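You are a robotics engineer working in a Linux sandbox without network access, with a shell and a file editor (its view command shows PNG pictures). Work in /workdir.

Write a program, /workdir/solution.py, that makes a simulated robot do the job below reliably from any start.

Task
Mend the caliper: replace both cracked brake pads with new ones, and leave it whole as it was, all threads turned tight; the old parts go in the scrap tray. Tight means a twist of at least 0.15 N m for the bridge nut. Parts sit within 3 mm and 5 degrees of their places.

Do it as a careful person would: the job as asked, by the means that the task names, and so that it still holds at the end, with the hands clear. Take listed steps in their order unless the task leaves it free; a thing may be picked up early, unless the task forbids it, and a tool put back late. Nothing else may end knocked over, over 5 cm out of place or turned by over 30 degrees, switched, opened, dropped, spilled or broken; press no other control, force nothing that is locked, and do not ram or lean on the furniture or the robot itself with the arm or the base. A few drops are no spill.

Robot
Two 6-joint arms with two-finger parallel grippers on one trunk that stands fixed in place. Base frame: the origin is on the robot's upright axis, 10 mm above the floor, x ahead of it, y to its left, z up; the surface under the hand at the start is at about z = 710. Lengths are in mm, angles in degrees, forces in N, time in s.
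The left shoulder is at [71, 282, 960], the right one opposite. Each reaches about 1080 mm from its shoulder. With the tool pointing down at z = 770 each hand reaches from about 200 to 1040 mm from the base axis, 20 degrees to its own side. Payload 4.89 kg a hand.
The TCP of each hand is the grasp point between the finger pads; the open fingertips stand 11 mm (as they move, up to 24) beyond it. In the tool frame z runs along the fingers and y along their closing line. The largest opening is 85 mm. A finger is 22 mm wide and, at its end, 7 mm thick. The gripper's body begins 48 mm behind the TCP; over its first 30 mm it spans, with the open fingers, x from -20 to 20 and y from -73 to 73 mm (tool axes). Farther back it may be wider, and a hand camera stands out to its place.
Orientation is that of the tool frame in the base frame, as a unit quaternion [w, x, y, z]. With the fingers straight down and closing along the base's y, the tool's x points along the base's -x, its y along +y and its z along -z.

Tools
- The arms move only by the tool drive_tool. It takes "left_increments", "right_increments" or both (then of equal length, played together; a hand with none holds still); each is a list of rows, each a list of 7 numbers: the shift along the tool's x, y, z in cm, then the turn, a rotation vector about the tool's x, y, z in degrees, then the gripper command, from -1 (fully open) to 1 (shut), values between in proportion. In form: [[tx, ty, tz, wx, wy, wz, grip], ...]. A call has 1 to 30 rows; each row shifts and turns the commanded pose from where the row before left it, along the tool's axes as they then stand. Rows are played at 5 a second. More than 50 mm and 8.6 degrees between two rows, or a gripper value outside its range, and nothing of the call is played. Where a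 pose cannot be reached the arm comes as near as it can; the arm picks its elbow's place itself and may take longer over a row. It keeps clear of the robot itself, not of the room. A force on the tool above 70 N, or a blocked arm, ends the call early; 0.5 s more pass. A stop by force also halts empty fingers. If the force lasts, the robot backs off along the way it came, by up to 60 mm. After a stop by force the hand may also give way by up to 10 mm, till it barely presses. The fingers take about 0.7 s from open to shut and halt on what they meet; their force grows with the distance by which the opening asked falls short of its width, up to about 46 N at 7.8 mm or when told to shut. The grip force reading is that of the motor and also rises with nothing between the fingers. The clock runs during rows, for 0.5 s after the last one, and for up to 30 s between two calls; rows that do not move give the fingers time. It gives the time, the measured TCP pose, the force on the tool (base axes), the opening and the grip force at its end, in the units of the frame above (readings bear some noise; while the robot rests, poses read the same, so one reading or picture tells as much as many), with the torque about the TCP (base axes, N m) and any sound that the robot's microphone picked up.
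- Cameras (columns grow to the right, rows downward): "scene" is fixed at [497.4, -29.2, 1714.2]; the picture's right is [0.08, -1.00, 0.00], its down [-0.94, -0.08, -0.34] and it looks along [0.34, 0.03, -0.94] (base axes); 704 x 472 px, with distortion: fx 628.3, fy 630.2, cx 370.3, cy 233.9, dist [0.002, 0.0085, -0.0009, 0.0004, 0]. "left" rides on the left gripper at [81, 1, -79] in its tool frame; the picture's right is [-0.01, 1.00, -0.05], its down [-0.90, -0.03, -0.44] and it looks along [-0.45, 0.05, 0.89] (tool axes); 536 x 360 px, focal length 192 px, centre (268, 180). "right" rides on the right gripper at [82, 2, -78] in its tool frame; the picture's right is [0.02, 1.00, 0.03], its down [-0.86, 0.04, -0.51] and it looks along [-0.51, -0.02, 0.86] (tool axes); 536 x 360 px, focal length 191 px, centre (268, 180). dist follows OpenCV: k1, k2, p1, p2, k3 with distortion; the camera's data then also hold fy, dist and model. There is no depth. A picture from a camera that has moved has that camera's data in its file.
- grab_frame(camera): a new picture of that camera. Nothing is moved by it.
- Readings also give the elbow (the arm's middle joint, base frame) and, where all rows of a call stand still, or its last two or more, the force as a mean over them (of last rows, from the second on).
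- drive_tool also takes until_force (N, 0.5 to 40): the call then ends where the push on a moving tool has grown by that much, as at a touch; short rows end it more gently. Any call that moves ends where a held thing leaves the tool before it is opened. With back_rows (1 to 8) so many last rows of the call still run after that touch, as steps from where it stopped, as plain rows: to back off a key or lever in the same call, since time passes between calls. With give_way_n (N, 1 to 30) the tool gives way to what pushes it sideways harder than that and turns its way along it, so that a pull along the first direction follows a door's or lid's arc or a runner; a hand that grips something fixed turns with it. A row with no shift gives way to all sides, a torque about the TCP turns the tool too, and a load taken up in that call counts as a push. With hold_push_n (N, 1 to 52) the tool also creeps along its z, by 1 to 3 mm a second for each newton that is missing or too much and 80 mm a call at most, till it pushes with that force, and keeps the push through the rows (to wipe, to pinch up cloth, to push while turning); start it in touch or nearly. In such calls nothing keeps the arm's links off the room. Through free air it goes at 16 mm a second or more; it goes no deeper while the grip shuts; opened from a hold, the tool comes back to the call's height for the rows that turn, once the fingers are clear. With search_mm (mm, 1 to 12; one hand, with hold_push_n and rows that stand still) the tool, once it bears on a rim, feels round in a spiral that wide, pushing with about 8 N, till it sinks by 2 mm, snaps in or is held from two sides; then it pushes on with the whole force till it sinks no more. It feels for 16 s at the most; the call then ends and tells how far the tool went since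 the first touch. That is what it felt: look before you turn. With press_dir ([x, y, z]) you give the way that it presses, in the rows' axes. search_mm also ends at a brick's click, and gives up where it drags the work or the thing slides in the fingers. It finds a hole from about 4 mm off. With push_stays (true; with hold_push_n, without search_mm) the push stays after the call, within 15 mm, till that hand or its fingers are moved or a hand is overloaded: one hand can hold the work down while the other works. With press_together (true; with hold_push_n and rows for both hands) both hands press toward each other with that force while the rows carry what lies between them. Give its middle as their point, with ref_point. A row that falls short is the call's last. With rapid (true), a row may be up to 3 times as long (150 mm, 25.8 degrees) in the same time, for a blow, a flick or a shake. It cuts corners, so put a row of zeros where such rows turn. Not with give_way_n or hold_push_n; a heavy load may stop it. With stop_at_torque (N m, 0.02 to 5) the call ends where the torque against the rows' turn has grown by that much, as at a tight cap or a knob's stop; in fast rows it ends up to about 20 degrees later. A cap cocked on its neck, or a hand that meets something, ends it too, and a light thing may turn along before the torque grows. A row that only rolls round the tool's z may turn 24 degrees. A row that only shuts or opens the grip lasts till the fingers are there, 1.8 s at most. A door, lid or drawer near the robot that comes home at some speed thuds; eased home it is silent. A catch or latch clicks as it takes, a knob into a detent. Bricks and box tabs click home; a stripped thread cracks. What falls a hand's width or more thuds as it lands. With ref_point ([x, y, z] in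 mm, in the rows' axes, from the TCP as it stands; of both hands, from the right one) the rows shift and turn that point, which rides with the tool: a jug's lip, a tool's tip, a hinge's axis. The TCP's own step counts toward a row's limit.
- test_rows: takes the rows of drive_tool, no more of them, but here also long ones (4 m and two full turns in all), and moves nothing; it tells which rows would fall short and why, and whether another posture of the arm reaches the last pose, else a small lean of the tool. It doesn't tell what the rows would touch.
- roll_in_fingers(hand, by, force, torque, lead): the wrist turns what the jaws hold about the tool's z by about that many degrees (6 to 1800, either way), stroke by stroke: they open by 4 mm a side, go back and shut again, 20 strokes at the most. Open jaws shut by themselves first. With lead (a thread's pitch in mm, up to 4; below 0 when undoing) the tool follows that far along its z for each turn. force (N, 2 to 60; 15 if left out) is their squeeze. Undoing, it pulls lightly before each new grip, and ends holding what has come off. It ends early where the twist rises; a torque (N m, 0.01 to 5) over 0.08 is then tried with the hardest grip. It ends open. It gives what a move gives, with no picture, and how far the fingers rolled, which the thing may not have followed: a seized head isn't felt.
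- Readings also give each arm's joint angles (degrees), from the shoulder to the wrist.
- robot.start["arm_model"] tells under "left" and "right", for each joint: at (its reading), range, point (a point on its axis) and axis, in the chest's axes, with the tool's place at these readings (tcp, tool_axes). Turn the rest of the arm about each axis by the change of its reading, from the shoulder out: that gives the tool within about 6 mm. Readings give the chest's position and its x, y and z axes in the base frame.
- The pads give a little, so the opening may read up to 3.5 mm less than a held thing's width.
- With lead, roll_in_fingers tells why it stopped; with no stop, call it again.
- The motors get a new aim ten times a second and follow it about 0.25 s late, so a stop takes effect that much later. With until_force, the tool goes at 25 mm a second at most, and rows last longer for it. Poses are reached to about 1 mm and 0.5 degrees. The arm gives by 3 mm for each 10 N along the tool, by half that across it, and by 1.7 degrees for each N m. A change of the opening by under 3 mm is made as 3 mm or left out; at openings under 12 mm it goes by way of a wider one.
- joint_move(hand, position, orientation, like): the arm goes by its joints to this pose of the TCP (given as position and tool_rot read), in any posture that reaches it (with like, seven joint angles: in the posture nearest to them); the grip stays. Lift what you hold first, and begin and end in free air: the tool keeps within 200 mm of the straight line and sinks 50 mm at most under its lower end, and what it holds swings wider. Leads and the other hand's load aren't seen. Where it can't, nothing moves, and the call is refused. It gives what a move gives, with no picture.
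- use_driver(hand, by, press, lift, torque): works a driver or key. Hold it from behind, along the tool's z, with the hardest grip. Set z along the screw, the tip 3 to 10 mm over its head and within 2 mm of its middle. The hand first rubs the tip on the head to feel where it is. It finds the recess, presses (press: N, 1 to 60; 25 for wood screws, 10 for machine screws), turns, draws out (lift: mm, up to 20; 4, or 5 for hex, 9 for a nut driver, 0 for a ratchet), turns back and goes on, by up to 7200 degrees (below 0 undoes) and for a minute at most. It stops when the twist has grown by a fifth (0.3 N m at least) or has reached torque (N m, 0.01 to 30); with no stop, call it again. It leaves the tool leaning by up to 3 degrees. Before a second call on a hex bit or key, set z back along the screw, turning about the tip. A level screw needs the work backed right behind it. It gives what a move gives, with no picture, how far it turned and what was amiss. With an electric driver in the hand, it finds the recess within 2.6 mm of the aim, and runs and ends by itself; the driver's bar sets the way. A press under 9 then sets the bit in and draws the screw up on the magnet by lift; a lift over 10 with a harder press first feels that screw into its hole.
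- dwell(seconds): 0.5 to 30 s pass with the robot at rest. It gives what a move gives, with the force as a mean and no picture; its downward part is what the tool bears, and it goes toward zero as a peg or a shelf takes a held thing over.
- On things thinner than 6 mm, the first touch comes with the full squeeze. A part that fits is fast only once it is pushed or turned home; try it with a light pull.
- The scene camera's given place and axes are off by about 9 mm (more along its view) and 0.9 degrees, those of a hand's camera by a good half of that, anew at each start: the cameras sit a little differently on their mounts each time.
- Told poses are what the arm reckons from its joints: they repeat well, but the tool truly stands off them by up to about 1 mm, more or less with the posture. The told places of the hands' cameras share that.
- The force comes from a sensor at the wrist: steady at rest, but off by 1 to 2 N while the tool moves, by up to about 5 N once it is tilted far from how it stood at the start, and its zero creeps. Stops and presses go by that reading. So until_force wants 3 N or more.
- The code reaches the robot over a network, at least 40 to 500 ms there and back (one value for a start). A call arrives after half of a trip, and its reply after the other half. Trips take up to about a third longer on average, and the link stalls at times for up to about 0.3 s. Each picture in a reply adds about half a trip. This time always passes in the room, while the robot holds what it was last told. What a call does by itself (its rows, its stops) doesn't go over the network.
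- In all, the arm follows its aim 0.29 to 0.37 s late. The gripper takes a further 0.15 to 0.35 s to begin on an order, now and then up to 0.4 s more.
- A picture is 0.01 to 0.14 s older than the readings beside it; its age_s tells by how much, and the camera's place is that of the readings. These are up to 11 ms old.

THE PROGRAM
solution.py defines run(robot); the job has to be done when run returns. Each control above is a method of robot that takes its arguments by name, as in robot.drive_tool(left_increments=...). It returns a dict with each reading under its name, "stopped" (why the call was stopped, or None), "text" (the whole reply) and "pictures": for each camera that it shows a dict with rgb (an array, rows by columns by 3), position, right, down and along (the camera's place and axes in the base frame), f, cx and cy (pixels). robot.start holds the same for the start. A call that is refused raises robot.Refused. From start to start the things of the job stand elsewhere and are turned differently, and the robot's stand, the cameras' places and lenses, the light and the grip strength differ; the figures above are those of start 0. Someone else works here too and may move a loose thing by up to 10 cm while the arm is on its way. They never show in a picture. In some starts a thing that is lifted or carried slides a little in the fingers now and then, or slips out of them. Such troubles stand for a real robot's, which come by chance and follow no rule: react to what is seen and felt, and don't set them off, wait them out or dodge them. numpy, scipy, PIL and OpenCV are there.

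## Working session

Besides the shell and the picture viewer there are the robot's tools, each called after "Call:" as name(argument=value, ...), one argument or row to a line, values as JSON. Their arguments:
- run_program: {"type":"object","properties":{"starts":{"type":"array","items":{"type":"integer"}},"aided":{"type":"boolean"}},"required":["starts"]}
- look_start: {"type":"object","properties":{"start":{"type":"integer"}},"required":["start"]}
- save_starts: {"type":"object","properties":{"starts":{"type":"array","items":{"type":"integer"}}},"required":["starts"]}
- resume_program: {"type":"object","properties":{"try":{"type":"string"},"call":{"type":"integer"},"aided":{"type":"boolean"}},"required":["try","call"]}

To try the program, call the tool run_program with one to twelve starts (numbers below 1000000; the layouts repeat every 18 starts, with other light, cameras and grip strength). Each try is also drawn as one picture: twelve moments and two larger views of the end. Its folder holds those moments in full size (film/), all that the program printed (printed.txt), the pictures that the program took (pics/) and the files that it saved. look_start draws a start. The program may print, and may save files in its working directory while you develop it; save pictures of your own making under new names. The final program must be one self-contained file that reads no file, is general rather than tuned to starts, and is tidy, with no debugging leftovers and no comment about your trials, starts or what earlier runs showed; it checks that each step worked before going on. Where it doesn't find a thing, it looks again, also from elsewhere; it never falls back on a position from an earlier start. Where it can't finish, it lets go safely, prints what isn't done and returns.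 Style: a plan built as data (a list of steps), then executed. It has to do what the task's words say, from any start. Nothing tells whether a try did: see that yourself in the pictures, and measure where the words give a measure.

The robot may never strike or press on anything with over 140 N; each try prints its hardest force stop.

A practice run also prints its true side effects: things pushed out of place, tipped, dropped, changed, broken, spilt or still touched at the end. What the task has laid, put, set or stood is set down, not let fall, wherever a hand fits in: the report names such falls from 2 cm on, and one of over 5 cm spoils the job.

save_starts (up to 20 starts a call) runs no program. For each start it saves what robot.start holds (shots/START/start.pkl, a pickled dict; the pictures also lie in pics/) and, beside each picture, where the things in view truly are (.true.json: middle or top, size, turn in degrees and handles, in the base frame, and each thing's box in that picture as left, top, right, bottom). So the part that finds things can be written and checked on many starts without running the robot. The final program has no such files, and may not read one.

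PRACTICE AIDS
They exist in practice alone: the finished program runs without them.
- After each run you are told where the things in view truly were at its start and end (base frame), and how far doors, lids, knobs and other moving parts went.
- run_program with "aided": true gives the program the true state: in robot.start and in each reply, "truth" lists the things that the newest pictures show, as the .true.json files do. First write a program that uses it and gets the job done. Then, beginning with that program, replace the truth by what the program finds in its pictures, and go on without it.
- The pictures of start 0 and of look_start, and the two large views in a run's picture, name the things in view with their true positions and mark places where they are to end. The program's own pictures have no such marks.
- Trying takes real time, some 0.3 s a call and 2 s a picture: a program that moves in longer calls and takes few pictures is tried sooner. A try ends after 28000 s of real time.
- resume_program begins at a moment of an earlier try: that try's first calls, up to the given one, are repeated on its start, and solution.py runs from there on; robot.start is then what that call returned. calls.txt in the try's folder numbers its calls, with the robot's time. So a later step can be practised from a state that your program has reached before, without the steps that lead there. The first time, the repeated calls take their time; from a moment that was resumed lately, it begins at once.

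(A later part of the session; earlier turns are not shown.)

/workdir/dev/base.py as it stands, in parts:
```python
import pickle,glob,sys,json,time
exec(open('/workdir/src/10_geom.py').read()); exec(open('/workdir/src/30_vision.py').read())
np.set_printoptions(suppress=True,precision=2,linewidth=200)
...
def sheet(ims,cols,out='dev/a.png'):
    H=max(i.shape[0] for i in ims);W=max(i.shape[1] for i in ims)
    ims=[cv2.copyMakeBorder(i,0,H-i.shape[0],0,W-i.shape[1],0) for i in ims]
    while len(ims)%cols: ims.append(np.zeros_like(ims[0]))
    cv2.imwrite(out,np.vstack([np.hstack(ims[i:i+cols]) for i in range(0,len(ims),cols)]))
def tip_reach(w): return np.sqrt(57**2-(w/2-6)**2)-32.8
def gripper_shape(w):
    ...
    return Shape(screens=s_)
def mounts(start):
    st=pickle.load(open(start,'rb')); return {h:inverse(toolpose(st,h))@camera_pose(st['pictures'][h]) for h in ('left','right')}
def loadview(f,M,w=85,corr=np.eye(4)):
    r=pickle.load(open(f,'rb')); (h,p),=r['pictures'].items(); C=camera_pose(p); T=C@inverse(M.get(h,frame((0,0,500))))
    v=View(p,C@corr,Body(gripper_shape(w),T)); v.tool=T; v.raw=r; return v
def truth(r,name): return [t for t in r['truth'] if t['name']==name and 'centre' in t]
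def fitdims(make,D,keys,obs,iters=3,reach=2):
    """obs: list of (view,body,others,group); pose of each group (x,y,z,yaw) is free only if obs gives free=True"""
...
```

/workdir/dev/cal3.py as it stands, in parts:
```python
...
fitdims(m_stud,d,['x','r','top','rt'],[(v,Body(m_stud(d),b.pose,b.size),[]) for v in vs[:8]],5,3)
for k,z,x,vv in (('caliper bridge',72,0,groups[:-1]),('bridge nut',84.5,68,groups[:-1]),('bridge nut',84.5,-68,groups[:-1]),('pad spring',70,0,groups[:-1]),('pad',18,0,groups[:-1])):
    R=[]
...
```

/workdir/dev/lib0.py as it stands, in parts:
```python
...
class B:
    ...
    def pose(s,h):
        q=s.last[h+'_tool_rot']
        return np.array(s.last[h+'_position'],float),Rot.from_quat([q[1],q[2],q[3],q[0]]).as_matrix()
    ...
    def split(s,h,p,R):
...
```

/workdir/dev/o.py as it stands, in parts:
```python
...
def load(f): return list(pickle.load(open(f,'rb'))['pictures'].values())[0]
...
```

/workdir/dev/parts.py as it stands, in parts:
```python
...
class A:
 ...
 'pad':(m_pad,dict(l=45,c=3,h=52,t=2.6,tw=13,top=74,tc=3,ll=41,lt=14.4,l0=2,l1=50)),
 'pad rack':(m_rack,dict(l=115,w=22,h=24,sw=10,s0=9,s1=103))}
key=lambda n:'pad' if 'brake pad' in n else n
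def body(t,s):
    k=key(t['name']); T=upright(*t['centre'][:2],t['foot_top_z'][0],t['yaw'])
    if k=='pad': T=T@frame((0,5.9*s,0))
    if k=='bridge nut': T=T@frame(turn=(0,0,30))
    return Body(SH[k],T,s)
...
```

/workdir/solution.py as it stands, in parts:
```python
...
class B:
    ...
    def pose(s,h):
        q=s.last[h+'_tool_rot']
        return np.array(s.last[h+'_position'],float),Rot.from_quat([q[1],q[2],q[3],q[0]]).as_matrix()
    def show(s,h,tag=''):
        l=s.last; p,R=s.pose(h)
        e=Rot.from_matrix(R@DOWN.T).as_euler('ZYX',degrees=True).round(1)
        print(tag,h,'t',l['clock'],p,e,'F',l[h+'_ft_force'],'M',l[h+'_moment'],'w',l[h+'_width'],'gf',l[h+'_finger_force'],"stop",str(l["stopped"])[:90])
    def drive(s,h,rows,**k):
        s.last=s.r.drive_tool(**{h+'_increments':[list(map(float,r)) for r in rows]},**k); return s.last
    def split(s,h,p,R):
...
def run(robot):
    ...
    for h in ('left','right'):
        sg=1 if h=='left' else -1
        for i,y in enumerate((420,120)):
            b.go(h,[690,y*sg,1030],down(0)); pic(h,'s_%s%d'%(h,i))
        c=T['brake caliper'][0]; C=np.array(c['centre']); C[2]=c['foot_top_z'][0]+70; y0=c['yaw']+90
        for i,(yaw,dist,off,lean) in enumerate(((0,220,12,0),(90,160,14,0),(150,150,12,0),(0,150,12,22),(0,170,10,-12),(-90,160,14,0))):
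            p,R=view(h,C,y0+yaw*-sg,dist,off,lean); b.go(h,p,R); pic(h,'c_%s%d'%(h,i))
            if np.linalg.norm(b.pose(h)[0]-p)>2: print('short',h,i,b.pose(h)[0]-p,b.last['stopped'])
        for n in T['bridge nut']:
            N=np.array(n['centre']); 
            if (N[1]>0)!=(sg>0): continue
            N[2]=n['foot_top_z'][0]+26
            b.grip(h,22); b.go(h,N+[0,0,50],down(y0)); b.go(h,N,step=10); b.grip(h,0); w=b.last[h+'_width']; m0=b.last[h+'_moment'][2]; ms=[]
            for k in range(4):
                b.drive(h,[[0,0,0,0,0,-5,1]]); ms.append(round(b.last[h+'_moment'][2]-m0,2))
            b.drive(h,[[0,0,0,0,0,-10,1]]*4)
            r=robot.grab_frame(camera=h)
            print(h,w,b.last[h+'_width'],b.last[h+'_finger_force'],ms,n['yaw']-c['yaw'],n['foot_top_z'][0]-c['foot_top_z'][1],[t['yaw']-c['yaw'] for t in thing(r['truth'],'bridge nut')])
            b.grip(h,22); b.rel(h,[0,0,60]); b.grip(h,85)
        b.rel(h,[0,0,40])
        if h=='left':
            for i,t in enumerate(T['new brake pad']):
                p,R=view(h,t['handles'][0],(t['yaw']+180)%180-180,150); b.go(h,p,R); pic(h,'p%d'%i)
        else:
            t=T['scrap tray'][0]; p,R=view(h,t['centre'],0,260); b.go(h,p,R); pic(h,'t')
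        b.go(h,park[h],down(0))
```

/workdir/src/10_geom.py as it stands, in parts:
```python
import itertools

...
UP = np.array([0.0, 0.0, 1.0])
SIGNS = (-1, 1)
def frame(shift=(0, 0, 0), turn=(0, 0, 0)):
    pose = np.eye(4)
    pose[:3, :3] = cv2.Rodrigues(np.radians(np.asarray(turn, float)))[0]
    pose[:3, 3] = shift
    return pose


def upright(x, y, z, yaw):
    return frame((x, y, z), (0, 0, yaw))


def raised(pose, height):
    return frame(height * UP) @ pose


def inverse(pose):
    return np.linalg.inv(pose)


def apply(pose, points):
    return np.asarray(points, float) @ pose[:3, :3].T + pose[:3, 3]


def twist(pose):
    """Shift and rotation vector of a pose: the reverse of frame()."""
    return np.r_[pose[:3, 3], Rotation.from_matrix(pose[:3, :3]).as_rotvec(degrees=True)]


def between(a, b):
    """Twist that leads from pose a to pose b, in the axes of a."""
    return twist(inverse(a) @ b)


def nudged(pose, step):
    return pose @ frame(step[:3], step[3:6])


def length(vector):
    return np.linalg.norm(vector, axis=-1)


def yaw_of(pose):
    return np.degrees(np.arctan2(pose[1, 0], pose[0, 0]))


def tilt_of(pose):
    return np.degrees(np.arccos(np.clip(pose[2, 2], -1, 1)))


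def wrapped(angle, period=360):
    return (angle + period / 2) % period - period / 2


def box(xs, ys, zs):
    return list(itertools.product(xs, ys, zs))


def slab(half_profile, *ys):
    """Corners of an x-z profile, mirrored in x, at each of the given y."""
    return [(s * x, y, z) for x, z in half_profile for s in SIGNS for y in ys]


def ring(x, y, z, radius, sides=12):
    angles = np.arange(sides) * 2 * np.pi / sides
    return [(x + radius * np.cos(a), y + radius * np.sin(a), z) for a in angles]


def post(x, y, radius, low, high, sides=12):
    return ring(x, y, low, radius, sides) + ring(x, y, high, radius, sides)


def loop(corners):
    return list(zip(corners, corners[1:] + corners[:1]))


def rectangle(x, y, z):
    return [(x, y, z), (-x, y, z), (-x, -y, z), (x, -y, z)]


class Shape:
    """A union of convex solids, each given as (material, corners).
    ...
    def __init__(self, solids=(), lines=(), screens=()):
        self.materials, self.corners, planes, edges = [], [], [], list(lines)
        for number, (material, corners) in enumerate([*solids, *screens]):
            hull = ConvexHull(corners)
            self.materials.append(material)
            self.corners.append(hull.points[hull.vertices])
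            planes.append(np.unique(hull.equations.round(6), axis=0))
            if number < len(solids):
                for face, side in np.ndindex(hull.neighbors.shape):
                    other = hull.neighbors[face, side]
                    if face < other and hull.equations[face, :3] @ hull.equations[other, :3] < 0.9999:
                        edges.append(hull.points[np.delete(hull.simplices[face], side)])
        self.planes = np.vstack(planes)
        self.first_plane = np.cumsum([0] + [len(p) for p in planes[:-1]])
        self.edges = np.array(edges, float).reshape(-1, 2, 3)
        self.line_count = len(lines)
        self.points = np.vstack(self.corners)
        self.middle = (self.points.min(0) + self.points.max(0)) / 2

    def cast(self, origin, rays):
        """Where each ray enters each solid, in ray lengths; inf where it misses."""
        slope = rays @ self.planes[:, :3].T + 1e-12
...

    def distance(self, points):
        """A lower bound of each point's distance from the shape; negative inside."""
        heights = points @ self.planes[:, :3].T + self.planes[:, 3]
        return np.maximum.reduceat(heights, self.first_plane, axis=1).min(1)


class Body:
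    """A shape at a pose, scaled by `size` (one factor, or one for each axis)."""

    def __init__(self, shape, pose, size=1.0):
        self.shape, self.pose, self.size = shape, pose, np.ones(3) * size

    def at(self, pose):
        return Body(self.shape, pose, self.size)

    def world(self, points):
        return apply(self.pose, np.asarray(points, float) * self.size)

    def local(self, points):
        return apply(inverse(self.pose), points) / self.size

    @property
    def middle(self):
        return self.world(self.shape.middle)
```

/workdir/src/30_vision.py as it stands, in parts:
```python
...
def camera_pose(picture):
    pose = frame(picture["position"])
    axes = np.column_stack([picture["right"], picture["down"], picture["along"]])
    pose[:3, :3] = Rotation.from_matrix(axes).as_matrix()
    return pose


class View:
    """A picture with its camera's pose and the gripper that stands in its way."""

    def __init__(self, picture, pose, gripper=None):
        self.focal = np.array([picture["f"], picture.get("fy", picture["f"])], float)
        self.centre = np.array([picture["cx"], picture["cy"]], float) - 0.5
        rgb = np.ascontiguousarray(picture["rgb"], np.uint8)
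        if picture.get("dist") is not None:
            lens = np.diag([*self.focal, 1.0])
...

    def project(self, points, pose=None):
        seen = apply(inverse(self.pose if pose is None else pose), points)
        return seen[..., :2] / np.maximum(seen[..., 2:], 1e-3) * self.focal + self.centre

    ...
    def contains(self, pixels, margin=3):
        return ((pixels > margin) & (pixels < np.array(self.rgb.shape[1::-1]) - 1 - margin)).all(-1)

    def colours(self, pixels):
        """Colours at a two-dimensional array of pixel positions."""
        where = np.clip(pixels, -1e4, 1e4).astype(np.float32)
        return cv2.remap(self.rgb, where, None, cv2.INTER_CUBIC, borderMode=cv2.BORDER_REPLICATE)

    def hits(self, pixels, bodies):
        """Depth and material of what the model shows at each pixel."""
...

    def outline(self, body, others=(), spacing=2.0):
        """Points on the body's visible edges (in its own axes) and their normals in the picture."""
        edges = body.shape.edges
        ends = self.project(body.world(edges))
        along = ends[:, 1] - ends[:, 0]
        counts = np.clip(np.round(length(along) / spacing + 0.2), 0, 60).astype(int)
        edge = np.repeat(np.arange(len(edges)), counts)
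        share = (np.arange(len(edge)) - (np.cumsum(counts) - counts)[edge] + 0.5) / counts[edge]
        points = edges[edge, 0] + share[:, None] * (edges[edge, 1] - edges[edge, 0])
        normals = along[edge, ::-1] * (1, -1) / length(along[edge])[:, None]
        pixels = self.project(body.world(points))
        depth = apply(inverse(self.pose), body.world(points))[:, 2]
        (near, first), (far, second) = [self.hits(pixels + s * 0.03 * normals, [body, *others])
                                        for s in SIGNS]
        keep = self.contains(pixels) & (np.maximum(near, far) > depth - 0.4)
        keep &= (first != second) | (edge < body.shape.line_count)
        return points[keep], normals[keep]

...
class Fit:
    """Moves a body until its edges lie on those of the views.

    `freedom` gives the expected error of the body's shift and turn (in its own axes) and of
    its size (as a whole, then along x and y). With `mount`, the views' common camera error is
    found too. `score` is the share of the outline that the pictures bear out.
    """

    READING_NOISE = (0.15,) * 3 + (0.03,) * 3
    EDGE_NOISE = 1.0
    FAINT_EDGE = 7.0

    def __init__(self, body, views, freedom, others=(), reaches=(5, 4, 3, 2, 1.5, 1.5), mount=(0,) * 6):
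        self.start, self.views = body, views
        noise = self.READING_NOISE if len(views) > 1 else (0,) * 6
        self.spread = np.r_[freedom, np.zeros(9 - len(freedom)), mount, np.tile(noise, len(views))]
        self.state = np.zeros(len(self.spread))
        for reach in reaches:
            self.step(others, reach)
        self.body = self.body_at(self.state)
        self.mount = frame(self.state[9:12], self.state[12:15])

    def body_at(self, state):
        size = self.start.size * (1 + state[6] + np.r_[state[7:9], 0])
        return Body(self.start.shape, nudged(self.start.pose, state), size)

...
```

```bash
cd /workdir && cat > src/20_shapes.py <<'E'
# --------------------------------------------------------------------------------------
# Shapes at their nominal size: x runs along a thing and z up from its foot.
# --------------------------------------------------------------------------------------

STUD_X, STUD_TOP = 68.0, 98.0
TRAY_FLOOR, RACK_FLOOR = 4.0, 6.5


def caliper_shape(housing_only=False):
    solids = []
    screens = [("plate", box((-115, 115), (-84.7, 84.7), (0, 6.8))),
               ("housing", box((-48, 48), (-30, 30), (7, 69)))]
    for s in SIGNS:
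        solids.append(("housing", slab([(88.3, 72.3), (96.3, 37), (88, 7)], s * 30)
                       + slab([(58, 63.8), (71.3, 45.5), (58, 20)], s * 57.9)))
        end = [(48, 69.5), (88.3, 69.5), (96.3, 37), (88, 7), (48, 7)]
        solids.append(("housing", [(s * x, y, z) for x, z in end for y in (-30.1, 30.1)]))
        piston = post(s * 24.1, 42.3, 19.5, 50, 69.7, 20)
        solids += [("housing", [(x, side * y, z) for x, z, y in piston]) for side in SIGNS]
        screens += [("stud", post(s * STUD_X, 0, 3.9, 69, STUD_TOP, 8)),
                    ("fitting", post(62, s * 46, 7, 66, 86, 6)),
                    ("fitting", post(s * 78, -45, 16, 0, 30, 6))]
    lines = loop(rectangle(115, 84.7, 6.8)) + [box([s * 48], (-27, 27), [69.5]) for s in SIGNS]
    return Shape(solids, [] if housing_only else lines, screens)


def stud_holes(z, radius):
    return [edge for s in SIGNS for edge in loop(ring(s * STUD_X, 0, z, radius))]


def open_box(material, x, y, height, floor, inner_y, ribs):
    walls = [box((-x, x), (s * inner_y, s * y), (0, height)) for s in SIGNS]
    walls += [box(span, (-y, y), (0, height)) for span in ribs]
    return [(material, corners) for corners in walls + [box((-x, x), (-y, y), (0, floor))]]


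CALIPER = caliper_shape()
HOUSING = caliper_shape(housing_only=True)
NUT = Shape([("nut", post(0, 0, 7.6, 0, 11, 6))], loop(ring(0, 0, 11, 7.6, 6)) + loop(ring(0, 0, 11, 4.25)))
BRIDGE = Shape([("bridge", box((-82, 82), (-10.8, 10.8), (0, 12.4))),
                ("bridge", slab([(50, 12.4), (34, 28.4)], -7.1, 7.1))],
               stud_holes(12.4, 4.85) + loop(rectangle(34, 7.1, 28.4)))
SPRING = Shape([("spring", box((-80, 80), (-10.8, 10.8), (0.3, 1.5))),
                ("spring", box((-42, 42), (-20.8, 20.8), (0, 1)))]
               + [("spring", box((-42, 42), (s * 19.8, s * 20.8), (0, 12.5))) for s in SIGNS],
               stud_holes(1.5, 5.1))
PAD = Shape([("backplate", slab([(42, 0), (45, 3), (45, 49), (42, 52)], -2.6, 2.6)),
             ("backplate", slab([(12.3, 52), (12.3, 71), (8.8, 74.5)], -2.6, 2.6)),
             ("lining", box((-40.2, 40.2), (-14.2, -2.6), (2, 50.3)))])
RACK = Shape(open_box("wood", 115, 22, 24.3, RACK_FLOOR, 10, [(-115, -103), (-9, 9), (103, 115)]))
TRAY = Shape(open_box("tray", 97, 74, 35, TRAY_FLOOR, 71.5, [(-97, -94.5), (94.5, 97)]),
             loop(rectangle(97, 74, 35)))


def tip_reach(opening):
    """How far the fingertips stand beyond the TCP; they swing on a parallel linkage."""
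    return np.sqrt(57 ** 2 - (opening / 2 - 6) ** 2) - 32.8


@functools.lru_cache(maxsize=None)
def gripper_shape(opening):
    """The gripper as its own camera sees it, in tool axes."""
    gap, tip = opening / 2, tip_reach(opening)
    pieces = [box((-38, 38), (-40, 40), (-90, -62)) + box((-22, 22), (-30, 30), [-47])]
    for s in SIGNS:
        pieces.append(box((-11.5, 11.5), (s * (gap - 0.3), s * (gap + 8)), [tip])
                      + box((-12, 12), (s * (gap - 0.3), s * (gap + 15)), [tip - 40]))
        pieces.append(box((-15, 15), (s * gap, s * (gap + 27)), [tip - 36])
                      + box((-21, 21), (s * 5, s * (48 + opening / 3)), [-75]))
    return Shape(screens=[("gripper", corners) for corners in pieces])


E
sed -i 's/^import itertools/import copy\nimport functools\nimport itertools/' src/10_geom.py
python - <<'E'
import re
s=open('/workdir/dev/base.py').read()
s=s.replace("exec(open('/workdir/src/10_geom.py').read()); exec(open('/workdir/src/30_vision.py').read())","for _f in sorted(glob.glob('/workdir/src/*.py')): exec(compile(open(_f).read(),_f,'exec'))")
s=s[:s.index('def tip_reach')]+s[s.index('def mounts'):]
open('/workdir/dev/base.py','w').write(s)
E
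cat > dev/fing.py <<'E'
exec(open('dev/parts.py').read().split("if __name__=='__main__':\n  M=")[0])
def m_f(d):
    d=A(d); w=85;t=tip_reach(w); scr=[]
    for s in SIGNS:
        scr.append(('gripper',box((-9,9),(s*45,s*60),(-6,-40))))
        scr.append(('gripper',box((-20,20),(s*30,s*70),(-24,-40))))
    return Shape([('gripper',box((-d.x,d.x),(s*d.i,s*d.o),(d.t,))+box((-d.xb,d.xb),(s*d.ib,s*d.ob),(d.b,))) for s in SIGNS],(),scr)
d=dict(x=10,i=42.6,o=49.4,t=9.5,b=-26,xb=10.8,ib=42.6,ob=49.4)
cal=pickle.load(open('dev/cal.pkl','rb')); G=[]; out={}
for dd in sorted(glob.glob('runs/014_*')):
  for h in ('left','right'):
    c=cal[dd[-2:]+h]; vs=[loadview(f'{dd}/c_{h}{i}.pkl',mounts(dd+'/start.pkl'),corr=c[0]) for i in range(6)]
    f=Fit(Body(CALIPER,raised(c[1],-.7),c[2]),vs,(9,9,9,0,0,3,.03),[Body(cover,c[1],c[2])],(2,1.5,1.5),(4,4,4,1,1,1)); out[dd[-2:]+h]=(c[0]@f.mount,f.body.pose,f.body.size)
    for v in vs: v.pose=inverse(v.tool)@v.pose@f.mount; v.screens=[]
    G.append(dict(n=dd[-2:]+h,vs=vs,z=f.body.pose[2,3]-truth(vs[0].raw,'brake caliper')[0]['foot_top_z'][0]))
pickle.dump(out,open('dev/cal2.pkl','wb'))
for it in range(5):
    obs=[]
    for g in G:
        g['f']=f=Fit(Body(m_f(d),np.eye(4)),g['vs'],(2,2,2,0,0,0),(),(3,2,1.5))
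    mean=np.mean([g['f'].state[:3] for g in G],0)
    for g in G: obs+=[(v,Body(m_f(d),frame(g['f'].state[:3]-mean)),[]) for v in g['vs']]
    fitdims(m_f,d,['x','i','o','t','xb','ib','ob'],obs,2,2)
R=np.array([[*g['f'].state[:3],g['f'].score,g['z'],g['z']-g['f'].state[2]] for g in G]); print(R.mean(0),R.std(0))
E
python dev/fing.py | tail -2
```

```text
{'x': 9.13, 'i': 42.1, 'o': 50.14, 't': 9.91, 'xb': 13.99, 'ib': 43.21, 'ob': 47.39} med 0.158
[-0.   -0.02  0.01  0.96  0.73  0.72] [0.32 0.23 0.72 0.02 0.74 1.27]
```

```bash
cd /workdir && cat > dev/t.py <<'E'
exec(open('dev/base.py').read())
cal=pickle.load(open('dev/cal2.pkl','rb')); ims=[]
def chroma(rgb):
    l=np.log(np.maximum(rgb,0)+8); return l-l.mean(-1,keepdims=True), l.mean(-1)
g=np.mgrid[350:1100:4,-700:700:4].transpose(1,2,0).astype(float)
for dd in sorted(glob.glob('runs/014_*')):
  best=np.full(g.shape[:2],9.); info=[]
  for h in ('left','right'):
    c=cal[dd[-2:]+h]; vs=[loadview(f'{dd}/{n}.pkl',mounts(dd+'/start.pkl'),corr=c[0]) for n in [f's_{h}0',f's_{h}1']+[f'c_{h}{i}' for i in range(6)]]
    b=Body(CALIPER,c[1],c[2]); rim=b.world([(150*x,115*y,0) for x,y,_ in ring(0,0,0,1,60)])
    cols=np.array([np.median(v.colours(v.project(rim)[None])[0],0) for v in vs]); col=np.median(cols,0); c0,l0=chroma(col); info.append((col.round(),round(float(length(c0)),2),round(float(length(chroma(cols)[0]-c0).max()),2)))
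    P=np.dstack([g,np.full(g.shape[:2],c[1][2,3])])
    for v in vs:
        px=v.project(P); c1,l1=chroma(v.colours(px)); d=np.where(v.contains(px),length(c1-c0)+.15*np.maximum(abs(l1-l0)-.3,0),9); best=np.minimum(best,d)
  print(dd[-2:],info)
  im=cv2.applyColorMap(np.clip(best/.3*255,0,255).astype(np.uint8),cv2.COLORMAP_JET)[::-1,::-1]; ims.append(cv2.resize(im,None,fx=1.5,fy=1.5))
sheet(ims,3)
E
python dev/t.py
```

```text
19 [(array([ 85., 102., 101.], dtype=float32), 0.13, 0.09), (array([ 94., 102., 107.], dtype=float32), 0.09, 0.07)]
20 [(array([ 84., 117., 111.], dtype=float32), 0.23, 0.15), (array([ 76., 106.,  98.], dtype=float32), 0.22, 0.1)]
21 [(array([74., 95., 89.], dtype=float32), 0.17, 0.22), (array([ 79., 107., 102.], dtype=float32), 0.22, 0.04)]
22 [(array([ 96., 111., 117.], dtype=float32), 0.14, 0.07), (array([103., 132., 133.], dtype=float32), 0.2, 0.15)]
23 [(array([ 87., 102., 103.], dtype=float32), 0.12, 0.38), (array([64., 97., 89.], dtype=float32), 0.28, 0.1)]
24 [(array([ 86., 118.,  99.], dtype=float32), 0.21, 0.22), (array([ 78., 109.,  93.], dtype=float32), 0.21, 0.04)]
25 [(array([ 90., 100., 100.], dtype=float32), 0.08, 0.07), (array([79., 93., 88.], dtype=float32), 0.11, 0.47)]
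26 [(array([ 72., 100.,  87.], dtype=float32), 0.21, 0.08), (array([ 80., 105., 100.], dtype=float32), 0.19, 0.31)]
27 [(array([ 85., 105., 103.], dtype=float32), 0.15, 0.37), (array([ 82., 100., 103.], dtype=float32), 0.16, 0.11)]
31 [(array([92., 99., 96.], dtype=float32), 0.05, 0.38), (array([ 94., 110., 103.], dtype=float32), 0.1, 0.08)]
33 [(array([63., 78., 73.], dtype=float32), 0.14, 0.11), (array([ 82., 100., 100.], dtype=float32), 0.15, 0.55)]
34 [(array([79., 96., 85.], dtype=float32), 0.12, 0.06), (array([73., 96., 78.], dtype=float32), 0.18, 0.1)]
```

View /workdir/dev/a.png

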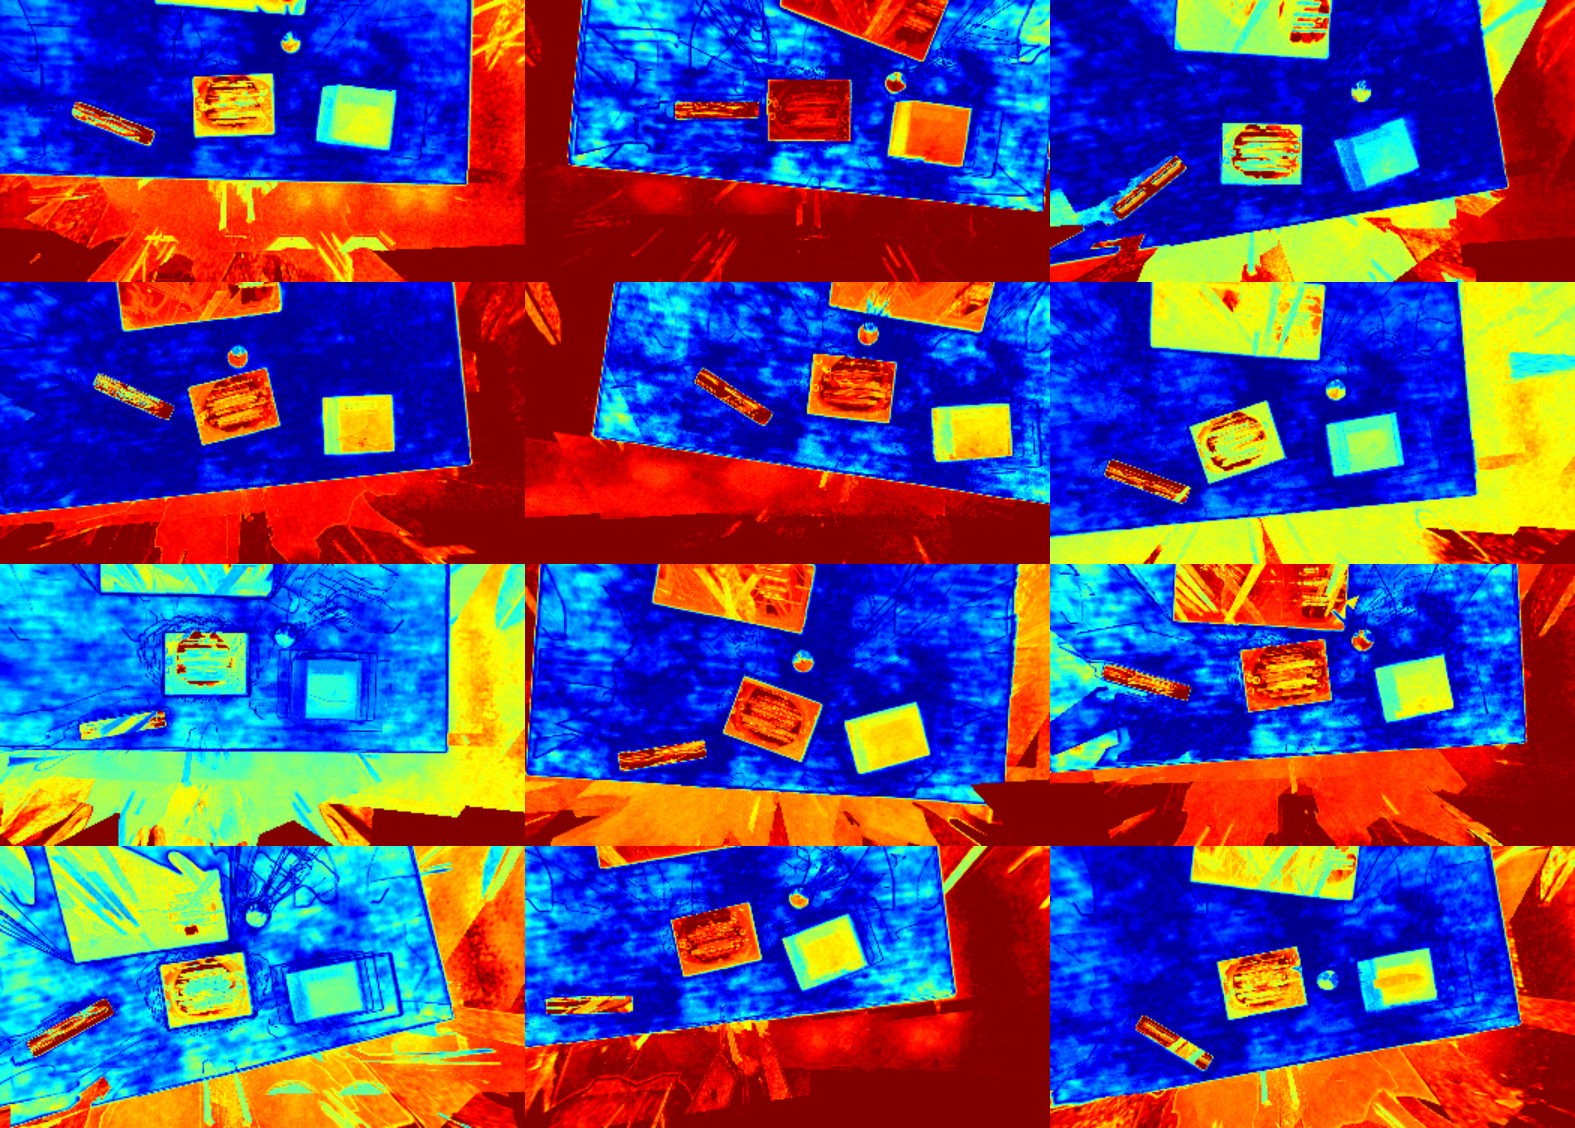

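```bash
cd /workdir && cat > dev/t.py <<'E'
exec(open('dev/base.py').read())
cal=pickle.load(open('dev/cal2.pkl','rb')); ims=[]
def chroma(rgb):
    l=np.log(np.maximum(rgb,0)+8); return l-l.mean(-1,keepdims=True)
g=np.mgrid[350:1100:4,-700:700:4].transpose(1,2,0).astype(float)
for dd in sorted(glob.glob('runs/014_*')):
  votes=np.zeros(g.shape[:2]); info=[]
  for h in ('left','right'):
    c=cal[dd[-2:]+h]; vs=[loadview(f'{dd}/{n}.pkl',mounts(dd+'/start.pkl'),corr=c[0]) for n in [f's_{h}0',f's_{h}1']+[f'c_{h}{i}' for i in range(6)]]
    b=Body(CALIPER,c[1],c[2])
    def col(P,mat):
        o=[]
        for v in vs:
            px=v.project(b.world(P)); k=v.contains(px)&(v.hits(px,[b])[1]==mat); o.append(chroma(v.colours(px[None])[0][k]))
        return np.median(np.vstack(o),0),np.array([np.median(x,0) for x in o if len(x)>5])
    c0,a=col([(170*x,135*y,0) for x,y,_ in ring(0,0,0,1,60)],'background'); g0,a2=col(box(np.linspace(-108,108,10),np.linspace(-78,78,8),[7]),'plate'); tint=c0-g0
    info.append((length(tint).round(2),length(g0).round(2),((a-g0)@tint/(tint@tint)).min().round(2),((a-g0)@tint/(tint@tint)).max().round(2)))
    P=np.dstack([g,np.full(g.shape[:2],c[1][2,3])])
    for v in vs:
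        px=v.project(P); d=length(chroma(v.colours(px))-g0-1.15*tint)/length(tint); votes+=v.contains(px)&(d<.55)
    if dd[-2:] in('21','25','31'): v=vs[2]; m=length(chroma(v.rgb)-g0-1.15*tint)/length(tint)<.55; im=v.rgb[:,:,::-1].astype(np.uint8); im[m]=(0,160,0); ims.append(cv2.resize(im,(350,235)))
  print(dd[-2:],np.array(info).ravel())
  im=cv2.applyColorMap(np.clip(votes/4*255,0,255).astype(np.uint8),cv2.COLORMAP_JET)[::-1,::-1]; ims.append(im)
sheet(ims,4)
E
python dev/t.py
```

```text
19 [0.25 0.1  0.97 1.03 0.24 0.1  0.97 1.03]
20 [0.35 0.05 0.97 1.06 0.32 0.08 0.96 1.05]
21 [0.23 0.07 0.96 1.03 0.24 0.06 0.98 1.03]
22 [0.25 0.08 0.98 1.03 0.26 0.07 0.97 1.04]
23 [0.31 0.1  0.98 1.03 0.29 0.07 0.98 1.03]
24 [0.21 0.08 0.96 1.05 0.2  0.08 0.98 1.03]
25 [0.2  0.03 0.98 1.03 0.22 0.03 0.97 1.03]
26 [0.27 0.07 0.98 1.03 0.26 0.02 0.96 1.04]
27 [0.32 0.08 0.97 1.06 0.31 0.1  0.97 1.05]
31 [0.25 0.13 0.98 1.07 0.28 0.1  0.98 1.05]
33 [0.3  0.13 0.98 1.05 0.32 0.08 0.93 1.04]
34 [0.2  0.08 0.99 1.06 0.24 0.13 0.97 1.05]
```

View /workdir/dev/a.png

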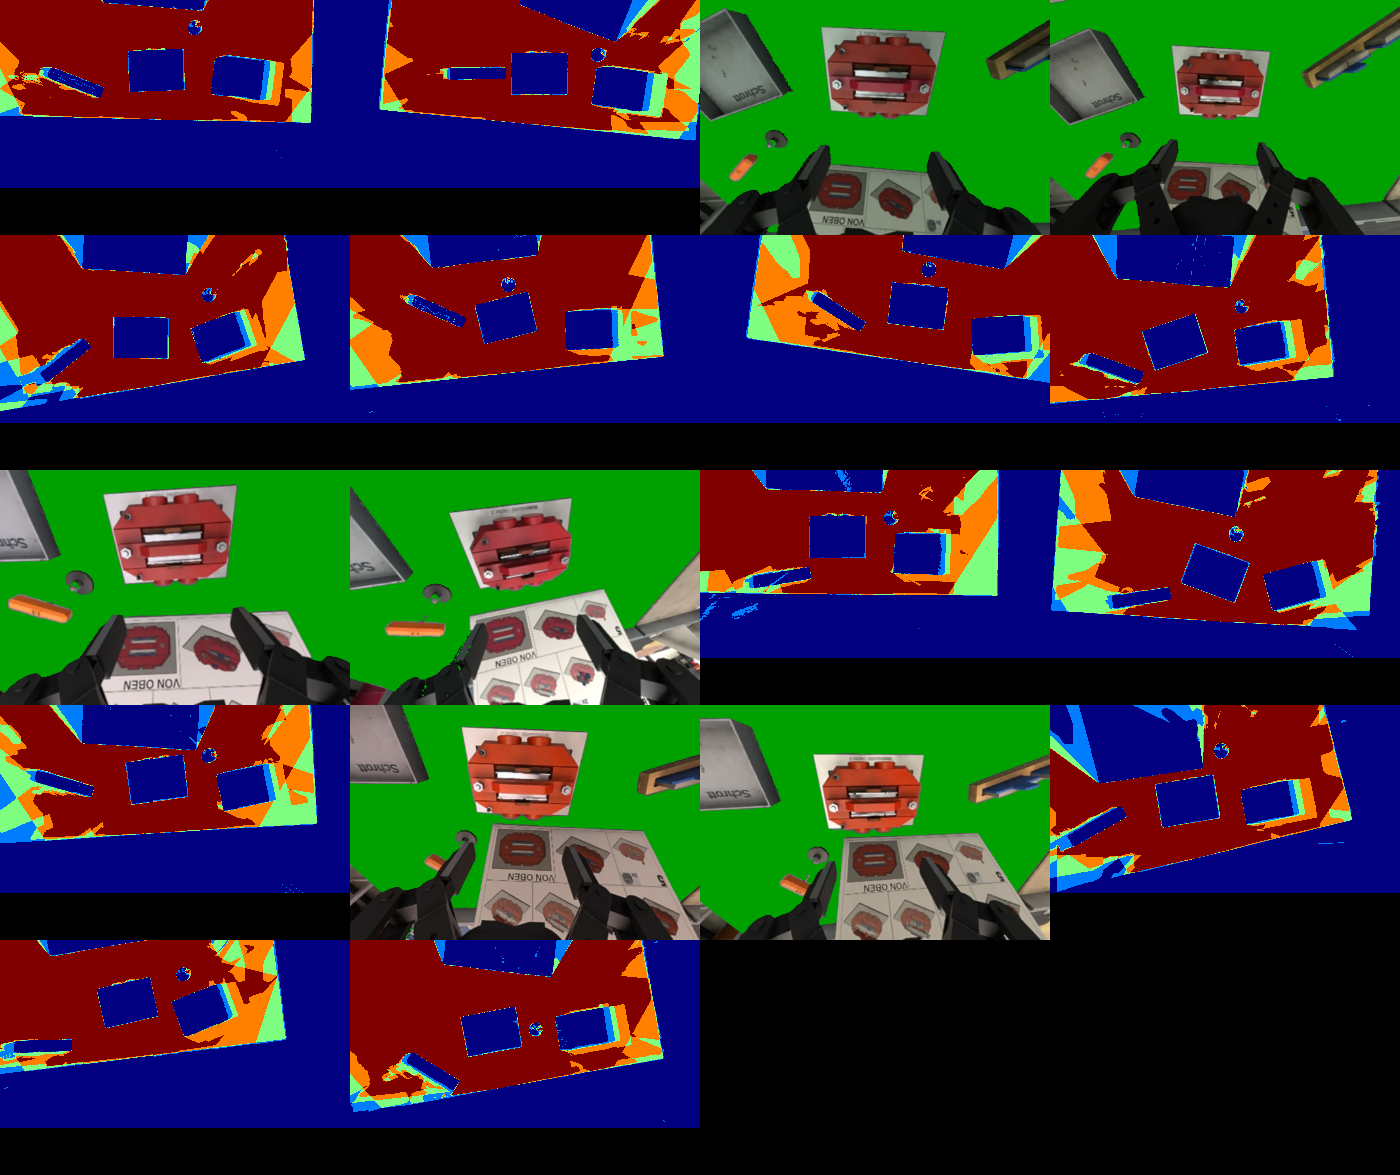

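```bash
cd /workdir && python - <<'E'
s=open('src/10_geom.py').read()
s=s.replace("import itertools\n","import itertools\nfrom dataclasses import dataclass\n")
s=s.replace('''def yaw_of(pose):''','''def symmetries(period):
    return [upright(0, 0, 0, yaw) for yaw in range(0, 360, period)]


def yaw_of(pose):''')
s=s.replace('''        self.middle = (self.points.min(0) + self.points.max(0)) / 2
''','''        self.middle = (self.points.min(0) + self.points.max(0)) / 2
        self.wire = np.vstack([self.points] + [np.linspace(a, b, int(length(b - a) / 5))
                                               for a, b in self.edges])
''')
s=s.replace('''    @property
    def middle(self):
        return self.world(self.shape.middle)
''','''    def distance(self, points):
        return self.shape.distance(self.local(points)) * self.size[0]

    def resting_on(self, height):
        return self.at(raised(self.pose, height - self.points[:, 2].min()))

    @property
    def points(self):
        return self.world(self.shape.points)

    @property
    def wire(self):
        return self.world(self.shape.wire)

    @property
    def middle(self):
        return self.world(self.shape.middle)
''')
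open('src/10_geom.py','w').write(s)

s=open('src/20_shapes.py').read()
s=s[:s.index('def tip_reach')].rstrip('\n')+'''
OPEN_FINGERS = Shape([("gripper", box((-9.1, 9.1), (s * 42.1, s * 50.1), [9.9])
                       + box((-14, 14), (s * 43.2, s * 47.4), [-26])) for s in SIGNS], (),
                     [("gripper", box((-9, 9), (s * 45, s * 60), (-40, -6))) for s in SIGNS]
                     + [("gripper", box((-20, 20), (-70, 70), (-40, -24)))])


def tip_reach(opening):
    """How far the fingertips stand beyond the TCP; they swing on a parallel linkage."""
    return np.sqrt(57 ** 2 - (opening / 2 - 6) ** 2) - 32.8


@functools.lru_cache(maxsize=None)
def gripper_shape(opening, with_camera=False):
    """The gripper in tool axes."""
    gap, tip = opening / 2, tip_reach(opening)
    pieces = [box((-38, 38), (-40, 40), (-90, -62)) + box((-22, 22), (-30, 30), [-47])]
    for s in SIGNS:
        pieces.append(box((-11.5, 11.5), (s * (gap - 0.3), s * (gap + 8)), [tip])
                      + box((-12, 12), (s * (gap - 0.3), s * (gap + 15)), [tip - 40]))
        pieces.append(box((-15, 15), (s * gap, s * (gap + 27)), [tip - 36])
                      + box((-21, 21), (s * 5, s * (48 + opening / 3)), [-75]))
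    if with_camera:
        pieces += [box((30, 110), (-24, 24), (-120, -62)), box((-20, 20), (-68, 68), (-90, -52)),
                   post(0, 0, 60, -290, -140)]
    return Shape([("gripper", corners) for corners in pieces])


'''
open('src/20_shapes.py','w').write(s)

s=open('src/30_vision.py').read()
a=s.index('class View:'); b=s.index('    def project(')
s=s[:a]+'''def chroma(rgb):
    logs = np.log(np.maximum(rgb, 0) + 8)
    return logs - logs.mean(-1, keepdims=True)


def filled_hull(pixels, shape):
    mask = np.zeros(shape, np.uint8)
    cv2.fillConvexPoly(mask, cv2.convexHull(np.clip(pixels, -1e4, 1e4).round().astype(np.int32)), 1)
    return mask > 0


def level_grid(centre, half_spans, cell):
    """Points of a level grid around `centre`; the first index runs along x."""
    axes = [np.arange(-half, half + 1, cell) for half in half_spans]
    x, y = np.meshgrid(*axes, indexing="ij")
    return np.dstack([x, y, 0 * x]) + np.asarray(centre, float)


class View:
    """A hand camera's picture with its pose and the gripper that stands in its way."""

    def __init__(self, picture, pose, screens, palette):
        self.focal = picture["f"]
        self.centre = np.array([picture["cx"], picture["cy"]], float) - 0.5
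        self.rgb = cv2.GaussianBlur(np.asarray(picture["rgb"], np.float32), (0, 0), 0.6)
        self.pose, self.screens, self.palette = pose, screens, palette

    def is_red(self, rgb):
        return rgb[..., 0] > np.maximum(1.7 * rgb[..., 1], 1.5 * rgb[..., 2]) + 6

    def is_blue(self, rgb):
        return (rgb[..., 2] > np.maximum(1.5 * rgb[..., 0], 1.2 * rgb[..., 1])) & self.is_thing(rgb)

    def is_thing(self, rgb):
        """Whether a colour differs from that of the bench top."""
        grey, top = self.palette
        return length(chroma(rgb) - top - 0.15 * (top - grey)) > 0.55 * length(top - grey)

    def is_plain(self, rgb):
        return self.is_thing(rgb) & ~self.is_blue(rgb)

'''+s[b:]
s=s.replace('''    def outline(self, body''','''    def colours_of(self, material, points, bodies):
        """Colours at those of the points where the model shows that material."""
        pixels = self.project(points)
        shown = self.contains(pixels) & (self.hits(pixels, bodies)[1] == material)
        return self.colours(pixels[None])[0][shown]

    def red_patch(self, body):
        """This view with nothing in it but the red patch at the body's place."""
        red = ndimage.binary_fill_holes(ndimage.binary_closing(self.is_red(self.rgb), iterations=2))
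        patches = ndimage.label(red)[0]
        covered = patches[filled_hull(self.project(body.points), red.shape)]
        patch = patches == np.bincount(covered, minlength=2)[1:].argmax() + 1
        view = copy.copy(self)
        view.rgb = cv2.GaussianBlur(np.dstack([patch * np.float32(60)] * 3), (0, 0), 0.8)
        return view

    def outline(self, body''')
s=s.replace('''    `freedom` gives the expected error of the body's shift and turn (in its own axes) and of
    its size (as a whole, then along x and y). With `mount`, the views' common camera error is
    found too. `score` is the share of the outline that the pictures bear out.''','''    `freedom` gives the expected error of the body's shift and turn (in its own axes, or those
    of `pivot`) and of its size (as a whole, then along x and y). With `mount`, the views' common
    camera error is found too. `score` is the share of the outline that the pictures bear out.''')
s=s.replace('''reaches=(5, 4, 3, 2, 1.5, 1.5), mount=(0,) * 6):
        self.start, self.views = body, views
''','''reaches=NEAR, mount=(0,) * 6, pivot=None):
        self.start, self.views = body, views
        self.pivot = body.pose if pivot is None else pivot
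        self.arm = inverse(self.pivot) @ body.pose
''')
s=s.replace("    FAINT_EDGE = 7.0\n","    FAINT_EDGE = 7.0\n    NEAR = (4, 3, 2, 1.5, 1.5)\n    FAR = (12, 9, 7, 5) + NEAR\n")
s=s.replace("nudged(self.start.pose, state), size)","nudged(self.pivot, state) @ self.arm, size)")
s=s.rstrip('\n')+'''


def coverage(views, colour, points):
    """For each point, how many of the views that see it show that colour there, and how many don't."""
    yes, no = np.zeros((2, *points.shape[:2]))
    for view in views:
        pixels = view.project(points)
        hidden = np.zeros(view.rgb.shape[:2], bool)
        for screen in view.screens:
            for corners in screen.shape.corners:
                hidden |= filled_hull(view.project(screen.world(corners)), hidden.shape)
        seen = view.contains(pixels)
        seen[seen] = ~hidden[tuple(pixels[seen].round().astype(int).T[::-1])]
        shown = colour(view, view.colours(pixels))
        yes, no = yes + (seen & shown), no + (seen & ~shown)
    return yes, no


def footprint_matches(body, grid, filled, count):
    """The body, shifted and turned to where its footprint best matches a patch of the level grid."""
    cell = grid[1, 0, 0] - grid[0, 0, 0]
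    outline = body.world(body.shape.edges.reshape(-1, 3)) - body.middle
    rim = int(4 + length(outline).max() / 8 / cell)
    half = int(length(outline).max() / cell) + rim + 1
    yaws, responses = range(0, 180, 6), []
    for yaw in yaws:
        inside = filled_hull(apply(upright(0, 0, 0, yaw), outline)[:, 1::-1] / cell + half, (2 * half + 1,) * 2)
        around = ndimage.binary_dilation(inside, iterations=rim) & ~inside
        responses.append(cv2.filter2D(np.float32(filled), -1, inside / inside.sum() - around / around.sum()))
    best, matches = np.max(responses, 0), []
    while len(matches) < count and best.max() > 0.3:
        peak = np.unravel_index(best.argmax(), best.shape)
        yaw = yaws[np.argmax([response[peak] for response in responses])]
        matches.append(body.at(upright(*grid[peak][:2], 0, yaw) @ frame(-body.middle * (1, 1, 0)) @ body.pose))
        best[length(grid - grid[peak]) < 0.6 * half * cell] = 0
    return matches


'''
open('src/30_vision.py','w').write(s)
E
cat > src/40_hand.py <<'E'
# --------------------------------------------------------------------------------------
# One arm with its gripper and camera
# --------------------------------------------------------------------------------------

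DOWN = frame(turn=(0, 180, 0))


class Trouble(Exception):
    """Something did not go as expected; the step may be tried again."""


class Hand:
    """Keeps track of the commanded pose, since the robot takes only increments."""

    BASE = np.array([60.0, 420.0, 960.0])
    WRIST_BACK, WRIST_ASIDE, WRIST_LINK = 242.0, 134.0, 100.0
    MAX_STRETCH, MAX_ROLL = 802.0, 163.0
    FULL_OPENING = 85.0
    GIVE = 0.3  # mm for each newton along the tool

    def __init__(self, robot, name, side):
        self.robot, self.name, self.side = robot, name, side
        self.base = self.BASE * (1, side, 1)
        self.rest = frame((520, side * 560, 1030)) @ DOWN
        self.reply = robot.start
        self.pose = self.measured_pose()
        self.opening = min(self.FULL_OPENING, self.read("width"))
        self.mount_error = np.eye(4)
        self.camera = inverse(self.pose) @ camera_pose(self.picture())
        self.palette = None

    def read(self, quantity):
        return np.array(self.reply[f"{self.name}_{quantity}"], float)

    def measured_pose(self):
        pose = frame(self.read("position"))
        pose[:3, :3] = Rotation.from_quat(np.roll(self.read("tool_rot"), -1)).as_matrix()
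        return pose

    def picture(self):
        return self.robot.grab_frame(camera=self.name)["pictures"][self.name]

    def view_of(self, picture):
        eye = camera_pose(picture) @ self.mount_error
        gripper = Body(gripper_shape(round(float(self.read("width")))), eye @ inverse(self.camera))
        return View(picture, eye, [gripper], self.palette)

    def look(self):
        """Takes a picture; its camera's pose also tells the tool's more finely than a reading."""
        view = self.view_of(self.picture())
        self.pose = view.pose @ inverse(self.camera)
        return view

    def heading(self, pose):
        """Direction of the arm's plane with the tool at this pose."""
        x, y, _ = apply(pose, -self.WRIST_BACK * UP) - self.base
        return np.degrees(np.arctan2(y, x) + self.side * np.arcsin(min(1, self.WRIST_ASIDE / np.hypot(x, y))))

    def stretch(self, pose):
        """Distance from the shoulder to the forearm's end with the tool at this pose."""
        in_plane = inverse(upright(*self.base, self.heading(pose))) @ pose
        link = np.array([-in_plane[2, 2], in_plane[0, 2]])
        return length(apply(in_plane, -self.WRIST_BACK * UP)[::2] - self.WRIST_LINK * link / length(link))

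    def posture(self, pose):
        """Position, lean and yaw of a tool pose; the yaw is unwrapped as the wrist would take it."""
        axis = np.cross(-UP, pose[:3, 2])
        lean = axis / (length(axis) + 1e-12) * (180 - tilt_of(pose))
        heading = self.heading(pose)
        return np.r_[pose[:3, 3], lean, heading + wrapped(yaw_of(frame(turn=-lean) @ pose @ DOWN) - heading)]

    def roll(self, pose):
        return self.posture(pose)[6] - self.heading(pose)

    def reaches(self, pose):
        return 330 < self.stretch(pose) < self.MAX_STRETCH and abs(self.roll(pose)) < self.MAX_ROLL

    def drive(self, steps, **options):
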